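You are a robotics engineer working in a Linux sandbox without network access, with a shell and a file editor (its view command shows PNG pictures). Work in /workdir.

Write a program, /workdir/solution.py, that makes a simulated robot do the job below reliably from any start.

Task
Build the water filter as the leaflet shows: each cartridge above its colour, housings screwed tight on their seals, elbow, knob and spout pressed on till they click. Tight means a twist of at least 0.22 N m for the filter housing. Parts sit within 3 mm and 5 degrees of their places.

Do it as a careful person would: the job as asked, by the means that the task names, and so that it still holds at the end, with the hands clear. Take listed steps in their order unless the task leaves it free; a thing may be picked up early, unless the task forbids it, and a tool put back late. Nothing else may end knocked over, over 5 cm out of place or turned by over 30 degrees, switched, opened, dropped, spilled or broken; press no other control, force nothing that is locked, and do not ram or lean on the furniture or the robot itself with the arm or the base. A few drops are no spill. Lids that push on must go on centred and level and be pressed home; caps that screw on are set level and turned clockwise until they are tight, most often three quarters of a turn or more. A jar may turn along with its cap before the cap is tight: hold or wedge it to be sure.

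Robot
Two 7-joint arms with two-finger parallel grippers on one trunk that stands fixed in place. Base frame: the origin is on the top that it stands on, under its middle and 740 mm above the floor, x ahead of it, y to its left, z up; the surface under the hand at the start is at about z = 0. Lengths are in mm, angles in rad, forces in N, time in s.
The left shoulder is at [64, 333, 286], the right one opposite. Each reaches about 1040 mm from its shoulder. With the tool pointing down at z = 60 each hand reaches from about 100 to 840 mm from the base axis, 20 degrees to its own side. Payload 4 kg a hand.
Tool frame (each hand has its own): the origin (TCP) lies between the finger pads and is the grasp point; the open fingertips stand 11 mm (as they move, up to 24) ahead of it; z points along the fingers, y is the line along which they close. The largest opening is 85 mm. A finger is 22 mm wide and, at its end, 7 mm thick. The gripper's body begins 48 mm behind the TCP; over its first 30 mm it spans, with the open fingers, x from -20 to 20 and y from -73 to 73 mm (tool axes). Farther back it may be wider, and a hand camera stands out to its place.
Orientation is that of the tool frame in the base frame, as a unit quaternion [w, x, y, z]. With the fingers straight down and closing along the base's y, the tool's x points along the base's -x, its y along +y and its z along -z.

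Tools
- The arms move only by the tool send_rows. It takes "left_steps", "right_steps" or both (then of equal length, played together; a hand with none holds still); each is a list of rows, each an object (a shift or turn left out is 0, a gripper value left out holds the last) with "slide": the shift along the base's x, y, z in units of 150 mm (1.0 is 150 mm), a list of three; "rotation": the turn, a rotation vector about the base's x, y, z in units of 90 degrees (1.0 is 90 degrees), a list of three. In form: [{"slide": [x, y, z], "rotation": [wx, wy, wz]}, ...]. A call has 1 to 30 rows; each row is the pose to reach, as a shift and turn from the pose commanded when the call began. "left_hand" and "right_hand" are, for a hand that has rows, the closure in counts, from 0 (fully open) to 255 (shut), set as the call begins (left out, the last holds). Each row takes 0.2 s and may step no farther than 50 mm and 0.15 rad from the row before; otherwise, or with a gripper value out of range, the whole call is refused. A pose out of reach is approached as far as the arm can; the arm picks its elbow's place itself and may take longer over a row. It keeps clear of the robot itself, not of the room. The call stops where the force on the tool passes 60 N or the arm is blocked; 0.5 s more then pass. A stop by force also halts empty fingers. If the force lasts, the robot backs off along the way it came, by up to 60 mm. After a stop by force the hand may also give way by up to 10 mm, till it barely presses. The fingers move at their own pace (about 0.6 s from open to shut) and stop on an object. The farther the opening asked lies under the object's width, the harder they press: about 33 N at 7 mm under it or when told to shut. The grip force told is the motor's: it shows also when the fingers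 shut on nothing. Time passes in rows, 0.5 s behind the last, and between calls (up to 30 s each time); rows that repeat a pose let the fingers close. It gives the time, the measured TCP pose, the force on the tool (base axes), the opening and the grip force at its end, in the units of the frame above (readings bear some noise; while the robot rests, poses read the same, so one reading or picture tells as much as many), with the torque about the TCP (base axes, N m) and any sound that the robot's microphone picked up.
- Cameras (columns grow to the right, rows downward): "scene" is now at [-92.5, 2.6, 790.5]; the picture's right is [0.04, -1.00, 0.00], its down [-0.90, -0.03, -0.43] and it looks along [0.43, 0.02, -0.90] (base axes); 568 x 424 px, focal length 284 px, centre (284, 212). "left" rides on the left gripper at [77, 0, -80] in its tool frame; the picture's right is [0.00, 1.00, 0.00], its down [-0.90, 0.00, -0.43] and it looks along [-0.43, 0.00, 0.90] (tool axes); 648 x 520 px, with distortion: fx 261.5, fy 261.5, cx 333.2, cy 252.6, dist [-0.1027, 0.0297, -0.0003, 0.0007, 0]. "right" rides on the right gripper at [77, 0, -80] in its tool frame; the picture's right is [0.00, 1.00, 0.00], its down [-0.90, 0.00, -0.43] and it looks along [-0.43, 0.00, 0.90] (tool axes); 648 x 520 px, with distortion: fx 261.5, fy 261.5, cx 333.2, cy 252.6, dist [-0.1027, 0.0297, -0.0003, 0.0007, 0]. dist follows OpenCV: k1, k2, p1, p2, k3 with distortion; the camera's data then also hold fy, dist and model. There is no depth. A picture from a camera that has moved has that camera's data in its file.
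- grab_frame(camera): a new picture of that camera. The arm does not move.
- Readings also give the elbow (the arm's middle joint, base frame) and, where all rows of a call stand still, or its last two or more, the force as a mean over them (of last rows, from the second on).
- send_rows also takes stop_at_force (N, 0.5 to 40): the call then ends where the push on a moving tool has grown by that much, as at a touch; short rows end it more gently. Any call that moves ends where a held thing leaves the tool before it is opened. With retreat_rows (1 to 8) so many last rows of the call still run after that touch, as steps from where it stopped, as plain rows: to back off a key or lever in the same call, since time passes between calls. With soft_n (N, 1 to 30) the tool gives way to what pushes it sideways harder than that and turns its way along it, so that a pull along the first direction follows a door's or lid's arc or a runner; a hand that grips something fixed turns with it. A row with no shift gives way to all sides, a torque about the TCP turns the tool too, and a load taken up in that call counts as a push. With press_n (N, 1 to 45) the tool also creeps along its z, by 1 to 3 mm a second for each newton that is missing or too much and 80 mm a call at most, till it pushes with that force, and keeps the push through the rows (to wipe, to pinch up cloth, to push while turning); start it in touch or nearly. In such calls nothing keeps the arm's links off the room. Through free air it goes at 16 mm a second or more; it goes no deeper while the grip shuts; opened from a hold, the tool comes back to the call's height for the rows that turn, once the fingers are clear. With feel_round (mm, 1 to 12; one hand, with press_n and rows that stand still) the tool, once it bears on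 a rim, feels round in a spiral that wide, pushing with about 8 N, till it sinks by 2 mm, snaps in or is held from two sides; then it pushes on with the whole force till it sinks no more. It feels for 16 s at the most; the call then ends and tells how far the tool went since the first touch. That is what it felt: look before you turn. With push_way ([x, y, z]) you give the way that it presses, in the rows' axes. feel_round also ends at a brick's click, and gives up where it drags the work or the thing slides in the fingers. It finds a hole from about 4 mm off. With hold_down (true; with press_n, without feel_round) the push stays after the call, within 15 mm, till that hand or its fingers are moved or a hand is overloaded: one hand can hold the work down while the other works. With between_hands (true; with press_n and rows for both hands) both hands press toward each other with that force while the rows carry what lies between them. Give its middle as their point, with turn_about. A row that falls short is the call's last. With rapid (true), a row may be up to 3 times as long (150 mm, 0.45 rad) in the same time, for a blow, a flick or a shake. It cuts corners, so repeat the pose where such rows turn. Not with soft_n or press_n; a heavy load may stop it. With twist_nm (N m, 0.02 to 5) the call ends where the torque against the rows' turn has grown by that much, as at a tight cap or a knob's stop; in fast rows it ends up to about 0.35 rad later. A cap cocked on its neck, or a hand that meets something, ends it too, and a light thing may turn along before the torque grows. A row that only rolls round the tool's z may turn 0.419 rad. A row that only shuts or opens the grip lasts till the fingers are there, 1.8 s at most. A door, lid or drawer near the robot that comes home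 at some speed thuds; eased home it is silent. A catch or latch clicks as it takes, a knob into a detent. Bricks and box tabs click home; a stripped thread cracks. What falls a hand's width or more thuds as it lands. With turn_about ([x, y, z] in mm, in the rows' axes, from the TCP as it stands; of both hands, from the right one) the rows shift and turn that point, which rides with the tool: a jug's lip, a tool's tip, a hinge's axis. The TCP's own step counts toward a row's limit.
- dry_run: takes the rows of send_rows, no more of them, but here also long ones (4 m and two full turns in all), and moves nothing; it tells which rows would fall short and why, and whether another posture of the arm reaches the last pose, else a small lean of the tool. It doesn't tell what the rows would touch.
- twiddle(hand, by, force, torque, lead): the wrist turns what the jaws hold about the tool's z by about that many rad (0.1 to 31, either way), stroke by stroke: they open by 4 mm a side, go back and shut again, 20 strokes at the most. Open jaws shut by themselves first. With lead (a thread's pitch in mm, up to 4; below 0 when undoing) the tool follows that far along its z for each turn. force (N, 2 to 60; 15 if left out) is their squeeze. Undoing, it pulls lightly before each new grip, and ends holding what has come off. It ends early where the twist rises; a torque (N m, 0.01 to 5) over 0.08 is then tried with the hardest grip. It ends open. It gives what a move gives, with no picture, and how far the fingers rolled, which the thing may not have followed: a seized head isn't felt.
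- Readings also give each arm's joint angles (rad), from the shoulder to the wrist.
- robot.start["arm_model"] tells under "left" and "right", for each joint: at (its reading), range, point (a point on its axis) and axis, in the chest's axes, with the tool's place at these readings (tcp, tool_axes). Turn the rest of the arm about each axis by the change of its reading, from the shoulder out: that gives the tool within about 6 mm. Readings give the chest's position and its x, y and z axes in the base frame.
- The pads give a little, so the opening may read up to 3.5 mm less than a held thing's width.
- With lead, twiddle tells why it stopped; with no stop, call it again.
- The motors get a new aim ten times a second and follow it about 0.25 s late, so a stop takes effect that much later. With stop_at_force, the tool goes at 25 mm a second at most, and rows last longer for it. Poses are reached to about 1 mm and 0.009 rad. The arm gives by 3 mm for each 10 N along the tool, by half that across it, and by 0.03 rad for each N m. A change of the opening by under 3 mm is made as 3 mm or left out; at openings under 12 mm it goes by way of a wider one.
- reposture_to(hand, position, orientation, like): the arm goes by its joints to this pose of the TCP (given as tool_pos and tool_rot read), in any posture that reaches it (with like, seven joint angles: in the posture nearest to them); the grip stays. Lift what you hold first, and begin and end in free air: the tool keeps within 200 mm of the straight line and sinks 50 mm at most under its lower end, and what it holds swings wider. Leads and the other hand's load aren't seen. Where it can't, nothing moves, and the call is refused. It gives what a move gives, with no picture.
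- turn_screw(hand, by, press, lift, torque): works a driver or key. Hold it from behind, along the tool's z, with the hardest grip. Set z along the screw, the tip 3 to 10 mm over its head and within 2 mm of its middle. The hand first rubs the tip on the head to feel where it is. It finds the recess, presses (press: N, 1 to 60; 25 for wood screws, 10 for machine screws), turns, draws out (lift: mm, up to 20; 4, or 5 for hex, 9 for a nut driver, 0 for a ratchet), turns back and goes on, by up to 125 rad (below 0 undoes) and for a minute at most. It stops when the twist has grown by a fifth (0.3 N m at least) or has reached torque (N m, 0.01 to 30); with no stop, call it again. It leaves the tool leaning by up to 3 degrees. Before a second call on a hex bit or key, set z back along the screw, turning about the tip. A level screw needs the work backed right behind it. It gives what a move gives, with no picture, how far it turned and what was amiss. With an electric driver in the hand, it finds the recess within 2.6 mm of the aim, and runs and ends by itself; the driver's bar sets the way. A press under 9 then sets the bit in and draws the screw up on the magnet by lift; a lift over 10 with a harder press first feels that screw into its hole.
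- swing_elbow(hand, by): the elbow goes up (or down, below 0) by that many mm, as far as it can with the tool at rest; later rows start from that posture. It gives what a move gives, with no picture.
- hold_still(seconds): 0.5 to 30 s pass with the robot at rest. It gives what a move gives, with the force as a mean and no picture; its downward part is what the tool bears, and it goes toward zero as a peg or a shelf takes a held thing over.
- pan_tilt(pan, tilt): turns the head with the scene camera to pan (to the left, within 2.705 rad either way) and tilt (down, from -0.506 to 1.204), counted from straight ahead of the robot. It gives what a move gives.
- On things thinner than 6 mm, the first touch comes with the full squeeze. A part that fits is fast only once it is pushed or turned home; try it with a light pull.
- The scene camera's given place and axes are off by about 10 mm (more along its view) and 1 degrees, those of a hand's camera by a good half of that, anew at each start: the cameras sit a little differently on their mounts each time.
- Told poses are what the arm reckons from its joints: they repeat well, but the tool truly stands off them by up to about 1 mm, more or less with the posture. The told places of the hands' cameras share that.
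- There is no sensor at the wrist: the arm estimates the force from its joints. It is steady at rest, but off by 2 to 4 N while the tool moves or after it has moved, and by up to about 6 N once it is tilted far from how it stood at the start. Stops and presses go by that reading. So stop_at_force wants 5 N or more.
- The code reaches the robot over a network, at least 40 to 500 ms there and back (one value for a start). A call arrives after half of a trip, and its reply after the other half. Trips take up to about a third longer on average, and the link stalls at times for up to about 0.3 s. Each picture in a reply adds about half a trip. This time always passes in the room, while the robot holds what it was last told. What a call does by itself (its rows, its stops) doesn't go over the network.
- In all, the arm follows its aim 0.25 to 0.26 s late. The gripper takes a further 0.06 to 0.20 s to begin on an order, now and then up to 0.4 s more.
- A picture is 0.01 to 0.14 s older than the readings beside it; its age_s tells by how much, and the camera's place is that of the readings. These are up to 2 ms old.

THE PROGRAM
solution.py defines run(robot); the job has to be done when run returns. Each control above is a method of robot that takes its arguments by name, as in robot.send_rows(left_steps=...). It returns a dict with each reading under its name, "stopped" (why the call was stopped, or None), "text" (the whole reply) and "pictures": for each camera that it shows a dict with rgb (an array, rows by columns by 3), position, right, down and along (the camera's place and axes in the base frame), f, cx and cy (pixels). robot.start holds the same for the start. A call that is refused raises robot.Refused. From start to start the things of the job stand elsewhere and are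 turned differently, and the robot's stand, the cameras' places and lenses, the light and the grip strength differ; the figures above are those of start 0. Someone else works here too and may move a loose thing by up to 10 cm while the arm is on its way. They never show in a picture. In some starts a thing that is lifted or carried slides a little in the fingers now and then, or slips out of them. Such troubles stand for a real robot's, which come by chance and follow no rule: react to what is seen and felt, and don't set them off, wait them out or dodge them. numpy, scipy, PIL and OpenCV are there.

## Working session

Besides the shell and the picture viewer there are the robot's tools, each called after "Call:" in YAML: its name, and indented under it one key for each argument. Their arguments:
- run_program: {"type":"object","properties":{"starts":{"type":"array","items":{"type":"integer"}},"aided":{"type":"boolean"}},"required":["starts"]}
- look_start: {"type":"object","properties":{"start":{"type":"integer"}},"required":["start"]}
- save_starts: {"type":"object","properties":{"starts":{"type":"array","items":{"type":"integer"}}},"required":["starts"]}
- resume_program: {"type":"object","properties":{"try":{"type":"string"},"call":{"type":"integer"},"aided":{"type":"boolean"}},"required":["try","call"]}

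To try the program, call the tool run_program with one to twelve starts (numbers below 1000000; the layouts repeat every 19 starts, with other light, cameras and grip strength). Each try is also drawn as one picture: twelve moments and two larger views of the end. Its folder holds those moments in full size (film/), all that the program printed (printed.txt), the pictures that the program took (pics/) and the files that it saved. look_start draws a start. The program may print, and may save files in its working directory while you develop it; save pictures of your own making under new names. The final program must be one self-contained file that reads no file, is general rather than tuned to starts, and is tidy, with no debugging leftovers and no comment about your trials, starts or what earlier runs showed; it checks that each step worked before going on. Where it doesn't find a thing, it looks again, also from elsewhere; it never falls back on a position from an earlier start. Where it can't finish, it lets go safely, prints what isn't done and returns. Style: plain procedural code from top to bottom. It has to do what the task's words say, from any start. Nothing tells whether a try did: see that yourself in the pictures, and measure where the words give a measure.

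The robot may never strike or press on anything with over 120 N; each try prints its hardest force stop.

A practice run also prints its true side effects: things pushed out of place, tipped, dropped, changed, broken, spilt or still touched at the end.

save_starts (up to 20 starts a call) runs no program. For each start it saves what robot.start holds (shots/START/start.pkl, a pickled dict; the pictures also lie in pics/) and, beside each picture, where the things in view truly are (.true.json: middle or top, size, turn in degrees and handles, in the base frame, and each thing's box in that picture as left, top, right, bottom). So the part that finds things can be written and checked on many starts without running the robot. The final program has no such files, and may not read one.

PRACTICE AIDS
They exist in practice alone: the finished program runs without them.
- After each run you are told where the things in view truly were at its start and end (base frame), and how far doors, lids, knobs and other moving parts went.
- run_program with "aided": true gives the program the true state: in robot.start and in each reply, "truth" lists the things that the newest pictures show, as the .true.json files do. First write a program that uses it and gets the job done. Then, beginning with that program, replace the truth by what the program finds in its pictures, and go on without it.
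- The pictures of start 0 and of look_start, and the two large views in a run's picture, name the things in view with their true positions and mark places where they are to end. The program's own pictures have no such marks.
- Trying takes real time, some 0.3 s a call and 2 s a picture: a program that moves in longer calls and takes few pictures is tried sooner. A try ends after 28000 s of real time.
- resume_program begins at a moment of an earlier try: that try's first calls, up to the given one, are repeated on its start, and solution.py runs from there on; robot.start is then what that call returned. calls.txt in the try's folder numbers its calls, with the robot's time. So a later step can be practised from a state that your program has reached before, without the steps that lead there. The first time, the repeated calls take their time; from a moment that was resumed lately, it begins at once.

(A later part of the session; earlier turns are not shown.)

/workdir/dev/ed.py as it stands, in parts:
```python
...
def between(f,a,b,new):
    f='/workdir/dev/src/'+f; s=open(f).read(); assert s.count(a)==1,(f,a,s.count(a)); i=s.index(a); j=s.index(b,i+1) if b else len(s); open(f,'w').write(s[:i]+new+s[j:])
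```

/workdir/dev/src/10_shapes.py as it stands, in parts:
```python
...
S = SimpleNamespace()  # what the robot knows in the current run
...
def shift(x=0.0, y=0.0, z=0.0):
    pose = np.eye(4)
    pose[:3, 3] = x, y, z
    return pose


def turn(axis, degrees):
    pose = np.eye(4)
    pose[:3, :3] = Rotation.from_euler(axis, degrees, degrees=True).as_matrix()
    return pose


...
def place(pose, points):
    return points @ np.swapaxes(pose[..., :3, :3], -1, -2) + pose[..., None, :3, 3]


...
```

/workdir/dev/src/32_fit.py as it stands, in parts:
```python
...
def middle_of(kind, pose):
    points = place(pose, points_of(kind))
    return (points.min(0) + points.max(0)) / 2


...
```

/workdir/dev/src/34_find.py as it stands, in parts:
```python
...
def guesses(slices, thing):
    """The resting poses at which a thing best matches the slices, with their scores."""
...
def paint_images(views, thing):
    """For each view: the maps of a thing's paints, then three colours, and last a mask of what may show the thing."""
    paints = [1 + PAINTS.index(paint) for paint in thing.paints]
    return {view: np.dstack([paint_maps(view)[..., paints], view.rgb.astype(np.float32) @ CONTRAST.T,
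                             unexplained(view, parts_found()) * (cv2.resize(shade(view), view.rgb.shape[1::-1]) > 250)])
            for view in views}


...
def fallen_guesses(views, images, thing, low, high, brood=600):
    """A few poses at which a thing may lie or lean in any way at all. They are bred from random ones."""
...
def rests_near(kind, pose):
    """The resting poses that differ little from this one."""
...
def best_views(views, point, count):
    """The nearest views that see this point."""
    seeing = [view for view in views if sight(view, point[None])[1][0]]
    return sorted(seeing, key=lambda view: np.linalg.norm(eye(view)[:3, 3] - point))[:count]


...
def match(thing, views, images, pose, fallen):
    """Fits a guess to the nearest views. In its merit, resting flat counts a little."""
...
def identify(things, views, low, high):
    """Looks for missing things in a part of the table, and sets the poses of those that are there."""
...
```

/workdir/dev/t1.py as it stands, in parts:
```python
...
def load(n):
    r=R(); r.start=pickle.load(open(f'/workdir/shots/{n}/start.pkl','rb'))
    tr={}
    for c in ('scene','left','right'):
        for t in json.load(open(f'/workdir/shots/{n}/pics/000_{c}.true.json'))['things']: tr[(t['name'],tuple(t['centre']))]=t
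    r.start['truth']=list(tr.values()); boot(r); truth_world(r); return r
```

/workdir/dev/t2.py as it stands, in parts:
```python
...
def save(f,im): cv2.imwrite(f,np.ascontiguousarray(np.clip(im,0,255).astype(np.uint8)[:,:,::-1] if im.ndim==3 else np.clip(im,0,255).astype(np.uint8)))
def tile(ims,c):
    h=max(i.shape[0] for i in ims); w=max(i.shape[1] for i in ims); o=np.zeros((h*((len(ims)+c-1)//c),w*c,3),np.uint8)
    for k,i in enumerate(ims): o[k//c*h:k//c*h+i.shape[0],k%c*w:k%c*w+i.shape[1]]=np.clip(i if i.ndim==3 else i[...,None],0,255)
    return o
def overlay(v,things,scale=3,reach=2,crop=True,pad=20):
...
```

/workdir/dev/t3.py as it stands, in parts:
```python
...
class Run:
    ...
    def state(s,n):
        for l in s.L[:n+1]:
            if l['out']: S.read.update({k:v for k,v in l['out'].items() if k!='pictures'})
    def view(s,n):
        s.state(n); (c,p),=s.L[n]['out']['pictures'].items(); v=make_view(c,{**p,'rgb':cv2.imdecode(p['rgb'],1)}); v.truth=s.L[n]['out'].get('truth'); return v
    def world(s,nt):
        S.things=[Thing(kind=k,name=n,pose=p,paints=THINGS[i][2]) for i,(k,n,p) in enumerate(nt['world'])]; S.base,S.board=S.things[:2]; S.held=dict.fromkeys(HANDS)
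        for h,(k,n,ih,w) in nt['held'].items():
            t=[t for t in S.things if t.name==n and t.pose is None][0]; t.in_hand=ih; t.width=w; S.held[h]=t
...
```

```bash
cd /workdir; cut -c1-170 runs/059_start104/dbg.txt | grep -v -E "guess|confirm (housing|elbow|spout|seal)" | tail -48
```

```text
   7 p007 1297.7 confirm knob 0.83 at 427.6,-153.8,11.5 tilt 0.0 yaw 2.9 | err -0.4,0.2,-0.5 true tilt 0 yaw 20.0
   9 p009 1299.7 confirm knob 0.79 at 427.8,-153.3,11.5 tilt 0.0 yaw 4.7 | err -0.2,0.7,-0.5 true tilt 0 yaw 20.0
  11 p009 1302.8   send_rows right {'right_hand': 255} p [435.2, -164.1, 26.8] F [-1.6, 2.6, 0.6] w 26.9   
  12 p012 1302.8 confirm knob 0.64 at 427.2,-152.7,11.1 tilt 0.3 yaw 4.4 | err -0.8,1.3,-0.9 true tilt 0 yaw 20.0
  12 p012 1302.8 looks knob 0.00 at 427.3,-152.8,8.8 tilt 0.3 yaw 4.4 | err -0.7,1.2,-3.2 true tilt 0 yaw 20.0
  14 p014 1305.2 held 1 prior knob 1.00 at 427.2,-152.8,61.5 tilt 0.3 yaw 4.4 | err -0.8,1.2,-0.5 true tilt 0 yaw 20.0
  23 p023 1319.4 held 1 prior knob 0.88 at 250.0,-173.5,49.3 tilt 90.2 yaw -89.8 | err -2.0,0.5,0.3 true tilt 90 yaw -90.0
  26 p026 1322.0 held 1 prior knob 0.93 at 249.8,-173.7,20.9 tilt 89.9 yaw -90.3 | err -1.2,0.3,-1.1 true tilt 90 yaw -90.0
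  32 p032 1328.2 confirm knob 0.66 at 250.4,-176.1,13.8 tilt 90.0 yaw -91.3 | err -1.6,-0.1,-0.2 true tilt 90 yaw -90.0
  59 p059 1366.0 confirm filter base 0.81 at 362.4,61.3,25.0 tilt 0.0 yaw 0.4 | err -1.6,0.3,0.0 true tilt 0 yaw -90.0
  59 p059 1366.0 taken 1.38 True knob 0.00 at 251.3,-176.7,14.3 tilt 9.2 yaw 103.6 | err -0.7,-0.7,0.3 true tilt 90 yaw -90.0
  59 p059 1366.0 refound knob 1.00 at 251.3,-176.7,14.3 tilt 9.2 yaw 103.6 | err -0.7,-0.7,0.3 true tilt 90 yaw -90.0
```

```bash
cd /workdir; grep guess runs/059_start104/dbg.txt | cut -c1-150; cd dev; cat > k4.py <<'E'
exec(open('/workdir/dev/t3.py').read())
r=Run('059_start104'); nt=[n for n in r.notes if 'guess' in n['text']]
V=[r.view(p) for p in r.pics[-4:]]; r.world(nt[0]); k=S.things[8]
ims=[]
for n in (nt[0],max(nt[1:],key=lambda n:n['share'])):
    k.pose=n['pose']; print(n['text'],n['share'])
    for v in V: ims.append(cv2.resize(overlay(v,[k],6,2,True,12),(240,240)))
save('/tmp/a.png',tile(ims,4))
E
python k4.py
```

```text
  59 p059 1366.0   guess 0.44 False knob 0.50 at 250.8,-176.6,13.8 tilt 90.0 yaw 9.0 | err -1.2,-0.6,-0.2 true tilt 90 yaw -90.0
  59 p059 1366.0   guess 0.62 False knob 0.57 at 251.7,-176.9,11.5 tilt 0.0 yaw -1.2 | err -0.3,-0.9,-2.5 true tilt 90 yaw -90.0
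  59 p059 1366.0   guess 0.70 True knob 0.63 at 251.4,-176.7,14.2 tilt 7.3 yaw -3.8 | err -0.6,-0.7,0.2 true tilt 90 yaw -90.0
  59 p059 1366.0   guess 0.69 True knob 0.66 at 251.2,-176.6,13.1 tilt 7.5 yaw 160.0 | err -0.8,-0.6,-0.9 true tilt 90 yaw -90.0
  59 p059 1366.0   guess 0.61 False knob 0.56 at 252.1,-176.8,11.5 tilt 0.0 yaw -24.8 | err 0.1,-0.8,-2.5 true tilt 90 yaw -90.0
  59 p059 1366.0   guess 0.71 True knob 0.64 at 251.4,-176.7,14.3 tilt 8.0 yaw 103.6 | err -0.6,-0.7,0.3 true tilt 90 yaw -90.0
  59 p059 1366.0   guess 0.61 False knob 0.55 at 252.3,-176.9,11.5 tilt 0.0 yaw -17.3 | err 0.3,-0.9,-2.5 true tilt 90 yaw -90.0
  59 p059 1366.0   guess 0.73 True knob 0.66 at 251.3,-176.7,14.3 tilt 9.2 yaw 103.6 | err -0.7,-0.7,0.3 true tilt 90 yaw -90.0
  59 p059 1366.0   guess 0.61 False knob 0.58 at 251.8,-176.8,11.5 tilt 0.0 yaw -14.5 | err -0.2,-0.8,-2.5 true tilt 90 yaw -90.0
  59 p059 1366.0   guess 0.70 True knob 0.65 at 251.2,-176.7,13.0 tilt 8.3 yaw 166.0 | err -0.8,-0.7,-1.0 true tilt 90 yaw -90.0
  59 p059 1366.0   guess 0.61 False knob 0.58 at 252.0,-176.8,11.5 tilt 0.0 yaw -15.8 | err 0.0,-0.8,-2.5 true tilt 90 yaw -90.0
  guess 0.44 False 0.5037594
  guess 0.69 True 0.65891474
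```

View /tmp/a.png

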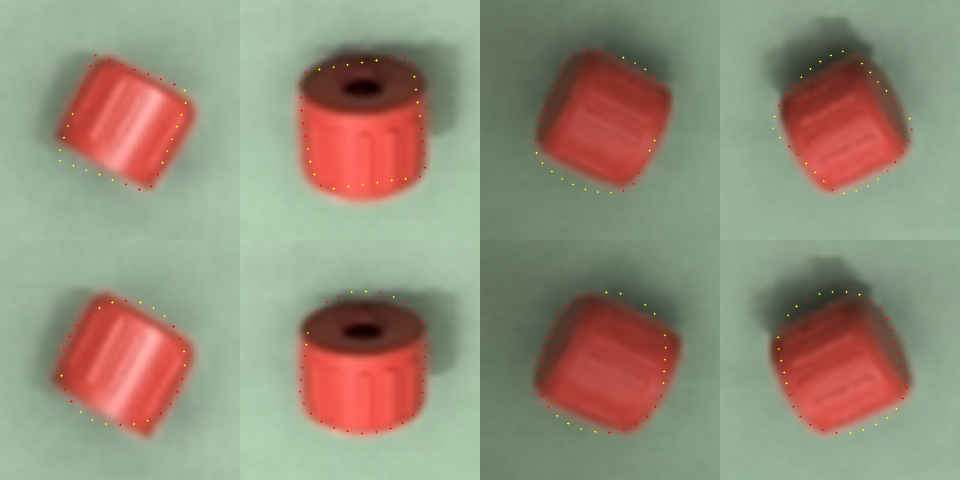

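```bash
cd /workdir; grep -h "taken.*knob" runs/05[025]_start*/dbg.txt | awk '{print $5}' | sort -n | tr '\n' ' '; cd dev; cat > /tmp/e.py <<'E'
from ed import *
f='34_find.py'
between(f,'def best_match(thing','def identify(','''def tumbled(pose):
    """The ways in which a knob may stand or lie at this place. As high as it is wide, it looks alike in all."""
    middle = shift(*middle_of("knob", pose))
    return [middle @ turn("z", angle) @ turn("y", 90 * (angle > 0)) @ shift(z=-11.5) for angle in range(0, 181, 20)]


def best_match(thing, views, slices, region):
    """The best match for a thing, or None. It is first sought resting flat, and if that leaves doubt, in any pose."""
    images, options = paint_images(views, thing), guesses(slices, thing)
    found = [match(thing, views, images, pose, False)
             for score, pose in options[:6] if score > max(0.3, options[0][0] - 0.2)]

    def best():
        return max(found, key=lambda one: one.merit)

    def try_freely(poses):
        for pose in poses:
            found.append(match(thing, views, images, pose, True))
            found.extend([match(thing, views, images, rest, False) for rest in rests_near(thing.kind, found[-1].pose)])

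    if found and best().merit > 1.15:
        if thing.kind != "knob" or best().merit > 1.55:
            if match(thing, views, images, best().pose, True).merit < best().merit - 0.03:
                return best()
        spot = middle_of(thing.kind, best().pose)
        views, region = best_views(views, spot, 5), (spot[:2] - 80, spot[:2] + 80)
    try_freely(fallen_guesses(views, images, thing, *region))
    if found and thing.kind == "knob":
        try_freely(tumbled(best().pose))
    return best() if found else None


''')
E
PYTHONPATH=. python /tmp/e.py; cat > k5.py <<'E'
exec(open('/workdir/dev/t3.py').read())
for name,n in (('059_start104',59),('058_start104',59),('058_start104',175)):
    r=Run(name); nt=[x for x in r.notes if x['n']==n][0]; r.world(nt); r.heights=Run('055_start104').heights; r=Run(name); r.world(nt); S.furniture=[]
    S.tints=Run('055_start104') and S.tints; S.mounts=pickle.load(open(r.dir+'/notes.pkl','rb'))['mounts']; r.world(nt); S.furniture=[]
    V=[r.view(p) for p in [p for p in r.pics if p<=n][-4:]]; k=S.things[8]; spot=nt['pose'][:2,3]
    for rep in range(3):
        k.pose=None; t=time.time(); LOG=[]
        def note(text,thing=None,pose=None,share=0): LOG.append(text)
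        identify([k],V,spot-200,spot+200); print(name,n,LOG[-1],middle_of('knob',k.pose).round(1),k.pose[:3,2].round(2),round(time.time()-t))
E
python k5.py
```

```text
1.65 1.69 1.72 1.72 1.73 1.74 1.76 1.77 1.78 1.78 1.80 1.80 1.80 1.81 1.81 1.82 1.82 1.82 1.83 1.83 1.84 1.85 1.88 1.90 Traceback (most recent call last):
  File "/workdir/dev/k5.py", line 9, in <module>
    identify([k],V,spot-200,spot+200); print(name,n,LOG[-1],middle_of('knob',k.pose).round(1),k.pose[:3,2].round(2),round(time.time()-t))
                                                            ~~~~~~~~~^^^^^^^^^^^^^^^
  File "<string>", line 815, in middle_of
  File "<string>", line 59, in place
TypeError: 'NoneType' object is not subscriptable
```

```bash
cd /workdir/dev; cat > k5.py <<'E'
exec(open('/workdir/dev/t3.py').read())
for name,n in (('059_start104',59),('058_start104',59),('058_start104',175)):
    r=Run(name); nt=[x for x in r.notes if x['n']==n][-1]; r.state(n); r.world(nt); S.furniture=[]
    P=[p for p in r.pics if p<=n][-4:]; print(P,S.mounts,nt['pose'][:3,3],{c:np.median(v,0) for c,v in S.tints.items() if v})
    V=[r.view(p) for p in P]; k=S.things[8]; spot=nt['pose'][:2,3]
    for rep in range(3):
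        k.pose=None; t=time.time(); LOG=[]
        def note(text,thing=None,pose=None,share=0): LOG.append(text)
        identify([k],V,spot-200,spot+200); print(name,n,LOG[-1:],k.pose is not None and (middle_of('knob',k.pose).round(1),k.pose[:3,2].round(2)),round(time.time()-t))
E
python k5.py
```

```text
[37, 44, 53, 59] {'scene': array([0., 0., 0., 0., 0., 0.]), 'left': array([ 0.67,  6.84, -1.56, -0.06,  0.04,  0.48]), 'right': array([-0.89, -8.77, -0.27, -0.65, -0.63,  0.91])} [ 249.56 -176.23    2.94] {'right': array([-0.16, -0.16], dtype=float32)}
059_start104 59 ['taken 1.62 False'] (array([ 251.7, -177. ,   13.8]), array([ 1.,  0., -0.])) 1
059_start104 59 ['taken 1.63 False'] (array([ 251.7, -177. ,   13.8]), array([ 1.,  0., -0.])) 1
059_start104 59 ['taken 1.62 False'] (array([ 251.7, -177. ,   13.8]), array([ 1.,  0., -0.])) 1
[37, 44, 53, 59] {'scene': array([0., 0., 0., 0., 0., 0.]), 'left': array([ 0.67,  6.84, -1.56, -0.06,  0.04,  0.48]), 'right': array([-0.89, -8.77, -0.27, -0.65, -0.63,  0.91])} [ 238.59 -177.39   13.98] {'left': array([-0.12, -0.13], dtype=float32), 'right': array([-0.16, -0.16], dtype=float32)}
058_start104 59 ['taken 1.56 False'] (array([ 250.1, -177.5,   13.8]), array([ 1.,  0., -0.])) 5
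058_start104 59 ['taken 1.55 False'] (array([ 249.6, -177.5,   13.8]), array([ 1., -0., -0.])) 1
058_start104 59 ['taken 1.55 False'] (array([ 250.1, -177.5,   13.8]), array([ 1., -0., -0.])) 1
[151, 160, 166, 175] {'scene': array([0., 0., 0., 0., 0., 0.]), 'left': array([ 0.67,  6.84, -1.56, -0.06,  0.04,  0.48]), 'right': array([-0.89, -8.77, -0.27, -0.65, -0.63,  0.91])} [ 371.5  -190.44   22.9 ] {'left': array([-0.12, -0.13], dtype=float32), 'right': array([-0.16, -0.16], dtype=float32)}
058_start104 175 ['taken 1.84 False'] (array([ 371.6, -190.5,   11.5]), array([ 0., -0., -1.])) 1
058_start104 175 ['taken 1.83 False'] (array([ 371.6, -190.5,   11.5]), array([ 0., -0., -1.])) 5
058_start104 175 ['taken 1.84 False'] (array([ 371.6, -190.5,   11.5]), array([ 0., -0., -1.])) 1
```

```bash
cd /workdir; ls; ls dev; cat dev/mk.sh; cat dev/x7.py; wc -l dev/src/*.py
```

```text
dev
pics
runs
shots
solution.py
start0
v.png
a1.py
a2.py
a3.py
a4.py
a5.py
a6.py
aid.py
b1.py
b2.py
ba1.py
c1.py
c10.py
c11.py
c12.py
c13.py
c14.py
c15.py
c16.py
c17.py
c2.py
c20.py
c21.py
c22.py
c23.py
c24.py
c3.py
c4.py
c5.py
c6.py
c7.py
c8.py
c9.py
chk.py
dbg.py
e1.py
e2.py
e3.py
e4.py
e5.py
e6.py
e7.py
ed.py
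eq.py
f0.py
f1.py
f2.py
f3.py
finds
fing.pkl
fing.py
g1.py
g2.py
g3.py
k0.py
k1.py
k2.py
k3.py
k4.py
k5.py
lib0.py
mk.sh
mont.py
o1.txt
o2.txt
resume.py
s1.py
s2.py
s3.py
sf.py
sf2.pkl
sf3.pkl
sf3.py
src
src_025
src_041
src_045
src_047
src_048
src_050b
src_052
src_055
survey_only.py
t1.py
t2.py
t3.py
tight.py
tum.py
v0.py
worlds
wrap.py
x1.py
x2.py
x3.py
x4.py
x5.py
x6.py
x7.py
#!/bin/bash
# mk.sh -> dev build with notes;  mk.sh final -> clean build;  mk.sh X -> dev build + dev/X.py
cd /workdir
if [ "$1" = final ]; then cat dev/src/*.py | grep -v '  #dev$' > solution.py; else cat dev/src/*.py dev/dbg.py > solution.py; [ -n "$1" ] && cat dev/$1.py >> solution.py; fi
python -c "import ast;ast.parse(open('solution.py').read())"
exec(open('/workdir/dev/resume.py').read())
FROM=('055_start104',696)
def body():
    k=S.things[8]
    for rest in (lying('knob'), turned_over('knob',np.eye(4))):
        targets=[t@rest for spot in free_spots(k) for t in turned_round(spot,45)]
        targets=[t@turn('z',a) for t in targets for a in range(0,360,30)]
        move=choose_move(k,picks_of(k,k.pose),targets,np.zeros(len(targets)))
        pick_up(k,move.pick); set_aside(move.pick.hand,move.targets,move.costs)
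        p=k.pose; lose(k); print(search(k),'axis was',p[:3,2],'is',k.pose[:3,2])
    k.pose=turned_over('knob',k.pose)   # a wrong belief
    print(install(*steps_of_job(['white','black','orange'])[-3]))
   183 dev/src/10_shapes.py
   421 dev/src/20_arms.py
   102 dev/src/30_pictures.py
   218 dev/src/32_fit.py
   370 dev/src/34_find.py
   273 dev/src/36_survey.py
   315 dev/src/40_plan.py
   561 dev/src/50_job.py
  2443 total
```

```bash
cd /workdir/dev; ./mk.sh x7; ls -la ../solution.py
```

```text
-rw-r--r-- 1 agent agent 125713 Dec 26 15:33 ../solution.py
```

Call:
resume_program:
  try: "055_start104"
  call: 696
  aided: true

```text
start 104: the program crashed; ended at 1417 s after 88 calls; force stops 0; side effects: none; picture: runs/060_start104/film.png
truly, at the start (base frame, mm): housing seal middle [256.0, 164.0, 19.0], turned -91.0 degrees; sediment cartridge middle [42.0, -188.0, 40.0], turned 129.0 degrees; housing seal middle [254.0, 79.0, 19.0], turned -91.0 degrees; carbon cartridge middle [146.0, -1.0, 40.0], turned 163.0 degrees; housing seal middle [253.0, -6.0, 19.0], turned -91.0 degrees; mineral cartridge middle [453.0, 205.0, 40.0], turned 147.0 degrees; filter housing middle [348.0, 316.0, 26.0], turned 180.0 degrees; filter housing middle [140.0, 197.0, 26.0], turned 55.0 degrees; filter housing middle [191.0, 365.0, 26.0], turned 33.0 degrees; inlet elbow middle [265.0, 433.0, 8.0], turned 150.0 degrees; valve knob middle [428.0, -154.0, 12.0], turned 20.0 degrees; swivel spout middle [112.0, -147.0, 9.0], turned 48.0 degrees; filter base middle [365.0, 60.0, 25.0], turned -90.0 degrees; seal board middle [254.0, 79.0, 12.0], turned -91.0 degrees; filter leaflet middle [605.0, 116.0, 133.0], turned -94.0 degrees; tap cover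 middle [400.0, -335.0, 19.0], turned -90.0 degrees
truly, at the end (base frame, mm): housing seal middle [364.0, -25.0, 36.0], turned -91.0 degrees; mineral cartridge middle [363.0, -24.0, 74.0], turned 119.0 degrees; filter housing middle [364.0, -24.0, 85.0], turned 76.0 degrees; filter housing middle [364.0, 61.0, 85.0], turned 122.0 degrees; valve knob middle [180.0, -176.0, 12.0], turned -117.0 degrees; swivel spout middle [112.0, -147.0, 9.0], turned 48.0 degrees; new tap cartridge middle [243.0, -345.0, 37.0], turned -90.0 degrees; knurled clamp ring middle [320.0, -340.0, 12.0], turned -90.0 degrees; tap cover middle [400.0, -335.0, 19.0], turned -90.0 degrees; slip washer middle [240.0, -410.0, 3.0], turned -90.0 degrees; seal board middle [255.0, 79.0, 12.0], turned -91.0 degrees; filter base middle [364.0, 61.0, 25.0], turned -90.0 degrees; heat stop ring middle [240.0, -475.0, 3.0], turned -90.0 degrees; tap handle middle [450.0, -445.0, 13.0], turned -90.0 degrees
True axis was [ 1.   -0.04 -0.  ] is [ 1. -0. -0.]
Traceback (most recent call last):
  File "<string>", line 22, in run
  File "solution.py", line 2501, in body
    pick_up(k,move.pick); set_aside(move.pick.hand,move.targets,move.costs)
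    ~~~~~~~^^^^^^^^^^^^^
  File "solution.py", line 1939, in pick_up
    glide(hand, shift(z=50) @ tool, 8)
    ~~~~~^^^^^^^^^^^^^^^^^^^^^^^^^^^^^
  File "solution.py", line 480, in glide
    return send(hand, [(slide * k / count, spin * k / count) for k in range(1, count + 1)], **options)
  File "solution.py", line 468, in send
    return call("send_rows", **options)
  File "solution.py", line 458, in call
    raise Setback(f"the {thing.name} slipped out of the fingers")
<run_path>.Setback: the knob slipped out of the fingers
```

```bash
cd /workdir; cat runs/060_start104/dbg.txt | cut -c1-220 | tail -100
```

```text
   7 p007 1297.5 confirm knob 0.85 at 427.7,-153.6,11.5 tilt 0.0 yaw 2.1 | err -0.3,0.4,-0.5 true tilt 0 yaw 20.0
   9 p009 1299.5 confirm knob 0.81 at 427.7,-153.2,11.5 tilt 0.0 yaw 0.8 | err -0.3,0.8,-0.5 true tilt 0 yaw 20.0
  11 p009 1302.7   send_rows right {'right_hand': 255} p [434.5, -165.2, 27.3] F [-1.0, 2.3, 0.8] w 26.9   
  12 p012 1302.7 confirm knob 0.58 at 427.0,-152.6,11.7 tilt 0.2 yaw 0.5 | err -1.0,1.4,-0.3 true tilt 0 yaw 20.0
  12 p012 1302.7 looks knob 0.00 at 427.1,-152.7,9.0 tilt 0.2 yaw 0.5 | err -0.9,1.3,-3.0 true tilt 0 yaw 20.0
  14 p014 1305.0 held 1 prior knob 1.00 at 426.5,-152.2,62.1 tilt 0.2 yaw 0.5 | err -1.5,0.8,0.1 true tilt 0 yaw 20.0
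  23 p023 1319.0 held 1 prior knob 0.83 at 249.6,-173.3,48.7 tilt 90.0 yaw -90.1 | err -0.4,-0.3,-0.3 true tilt 90 yaw -90.0
  26 p026 1321.6 held 1 prior knob 0.87 at 249.7,-173.9,21.6 tilt 90.0 yaw -89.9 | err -1.3,0.1,-0.4 true tilt 90 yaw -90.0
  32 p032 1328.0 confirm knob 0.72 at 249.7,-172.7,13.8 tilt 90.0 yaw -92.3 | err -1.3,0.3,-0.2 true tilt 90 yaw -90.0
  59 p059 1365.9 confirm filter base 0.80 at 362.2,61.0,25.0 tilt 0.0 yaw 0.4 | err -1.8,-0.0,0.0 true tilt 0 yaw -90.0
  59 p059 1365.9 confirm seal board 0.87 at 253.5,77.9,12.0 tilt 0.0 yaw -1.0 | err -1.5,-1.1,-0.0 true tilt 0 yaw -91.0
  59 p059 1365.9 confirm spout 0.61 at 109.9,-148.3,8.6 tilt 93.8 yaw 129.5 | err -2.1,-1.3,-0.4 true tilt 94 yaw 48.0
  59 p059 1365.9   guess 0.43 False knob 0.50 at 250.4,-174.0,13.8 tilt 90.0 yaw -2.9 | err -0.6,-1.0,-0.2 true tilt 90 yaw -90.0
  59 p059 1365.9   guess 0.64 False knob 0.58 at 251.4,-173.3,11.5 tilt 0.0 yaw 2.1 | err 0.4,-0.3,-2.5 true tilt 90 yaw -90.0
  59 p059 1365.9   guess 0.73 True knob 0.65 at 250.8,-173.2,13.9 tilt 9.3 yaw 79.2 | err -0.2,-0.2,-0.1 true tilt 90 yaw -90.0
  59 p059 1365.9   guess 0.64 False knob 0.60 at 251.4,-173.3,11.5 tilt 0.0 yaw -15.0 | err 0.4,-0.3,-2.5 true tilt 90 yaw -90.0
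  59 p059 1365.9   guess 0.75 True knob 0.65 at 250.7,-173.2,12.8 tilt 9.0 yaw 38.4 | err -0.3,-0.2,-1.2 true tilt 90 yaw -90.0
  59 p059 1365.9   guess 0.64 False knob 0.57 at 251.3,-173.1,11.5 tilt 0.0 yaw -5.6 | err 0.3,-0.1,-2.5 true tilt 90 yaw -90.0
  59 p059 1365.9   guess 0.72 True knob 0.63 at 250.7,-173.1,12.8 tilt 9.1 yaw 54.0 | err -0.3,-0.1,-1.2 true tilt 90 yaw -90.0
  59 p059 1365.9   guess 0.65 False knob 0.59 at 251.2,-173.2,11.5 tilt 0.0 yaw -13.5 | err 0.2,-0.2,-2.5 true tilt 90 yaw -90.0
  59 p059 1365.9   guess 0.78 True knob 0.68 at 250.6,-173.3,14.2 tilt 11.5 yaw 82.5 | err -0.4,-0.3,0.2 true tilt 90 yaw -90.0
  59 p059 1365.9   guess 0.64 False knob 0.58 at 251.3,-173.1,11.5 tilt 0.0 yaw -5.5 | err 0.3,-0.1,-2.5 true tilt 90 yaw -90.0
  59 p059 1365.9   guess 0.71 True knob 0.63 at 250.9,-173.2,13.9 tilt 7.8 yaw 1.3 | err -0.1,-0.2,-0.1 true tilt 90 yaw -90.0
  59 p059 1365.9   guess 0.63 False knob 0.59 at 251.5,-173.3,11.5 tilt 0.0 yaw -14.7 | err 0.5,-0.3,-2.5 true tilt 90 yaw -90.0
  59 p059 1365.9   guess 0.56 True knob 0.99 at 251.1,-173.5,13.5 tilt 93.0 yaw -110.6 | err 0.1,-0.5,-0.5 true tilt 90 yaw -90.0
  59 p059 1365.9   guess 0.55 False knob 0.97 at 251.3,-173.5,13.8 tilt 90.0 yaw 89.9 | err 0.3,-0.5,-0.2 true tilt 90 yaw -90.0
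  59 p059 1365.9   guess 0.51 True knob 0.56 at 250.9,-174.1,14.4 tilt 101.9 yaw -159.0 | err -0.1,-1.1,0.4 true tilt 90 yaw -90.0
  59 p059 1365.9   guess 0.55 False knob 0.96 at 251.3,-173.5,13.8 tilt 90.0 yaw 90.4 | err 0.3,-0.5,-0.2 true tilt 90 yaw -90.0
  59 p059 1365.9   guess 0.47 True knob 0.69 at 250.7,-173.7,11.1 tilt 76.1 yaw -118.4 | err -0.3,-0.7,-2.9 true tilt 90 yaw -90.0
  59 p059 1365.9   guess 0.47 True knob 0.71 at 250.6,-173.7,11.3 tilt 76.3 yaw -105.7 | err -0.4,-0.7,-2.7 true tilt 90 yaw -90.0
  59 p059 1365.9   guess 0.48 True knob 0.64 at 250.2,-173.0,13.0 tilt 78.8 yaw 97.4 | err -0.8,0.0,-1.0 true tilt 90 yaw -90.0
  59 p059 1365.9   guess 0.44 False knob 0.54 at 250.4,-172.7,13.8 tilt 90.0 yaw -179.2 | err -0.6,0.3,-0.2 true tilt 90 yaw -90.0
  59 p059 1365.9   guess 0.48 True knob 0.63 at 250.2,-173.0,13.4 tilt 77.7 yaw 124.0 | err -0.8,0.0,-0.6 true tilt 90 yaw -90.0
  59 p059 1365.9   guess 0.52 True knob 0.52 at 250.4,-173.1,13.4 tilt 105.5 yaw 147.9 | err -0.6,-0.1,-0.6 true tilt 90 yaw -90.0
  59 p059 1365.9   guess 0.55 True knob 0.97 at 250.6,-173.4,13.2 tilt 89.1 yaw 99.9 | err -0.4,-0.4,-0.8 true tilt 90 yaw -90.0
  59 p059 1365.9   guess 0.55 False knob 0.96 at 250.7,-173.5,13.8 tilt 90.0 yaw -90.2 | err -0.3,-0.5,-0.2 true tilt 90 yaw -90.0
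  59 p059 1365.9   guess 0.55 True knob 0.98 at 250.6,-173.5,13.1 tilt 92.4 yaw -119.8 | err -0.4,-0.5,-0.9 true tilt 90 yaw -90.0
  59 p059 1365.9   guess 0.55 False knob 0.97 at 251.3,-173.5,13.8 tilt 90.0 yaw 89.9 | err 0.3,-0.5,-0.2 true tilt 90 yaw -90.0
  59 p059 1365.9 taken 1.60 False knob 0.00 at 251.3,-173.5,13.8 tilt 90.0 yaw 89.9 | err 0.3,-0.5,-0.2 true tilt 90 yaw -90.0
  59 p059 1365.9 refound knob 0.00 at 251.3,-173.5,13.8 tilt 90.0 yaw 89.9 | err 0.3,-0.5,-0.2 true tilt 90 yaw -90.0
  82 p082 1409.2 confirm knob 0.96 at 249.3,-172.7,13.8 tilt 90.0 yaw 89.7 | err -1.7,0.3,-0.2 true tilt 90 yaw -90.0
  84 p084 1411.1 confirm knob 0.96 at 250.0,-172.5,13.8 tilt 90.0 yaw 90.4 | err -1.0,0.5,-0.2 true tilt 90 yaw -90.0
  86 p084 1415.1   send_rows left {'left_hand': 255} p [233.8, -172.7, 27.8] F [1.3, 3.3, 0.2] w 26.9   
  87 p087 1415.1 confirm knob 0.94 at 250.1,-172.7,14.7 tilt 89.8 yaw 90.1 | err -0.9,0.3,0.7 true tilt 90 yaw -90.0
  87 p087 1415.1 looks knob 0.00 at 250.3,-172.7,14.1 tilt 89.8 yaw 90.1 | err -0.7,0.3,0.1 true tilt 90 yaw -90.0
  88 p087 1417.3   send_rows left {} p [234.0, -173.2, 78.0] F [1.4, 3.4, -0.3] w 7.9  stopped in row 7 (left hand): the held thing left the tool; the commanded pose is now the measured one 
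```

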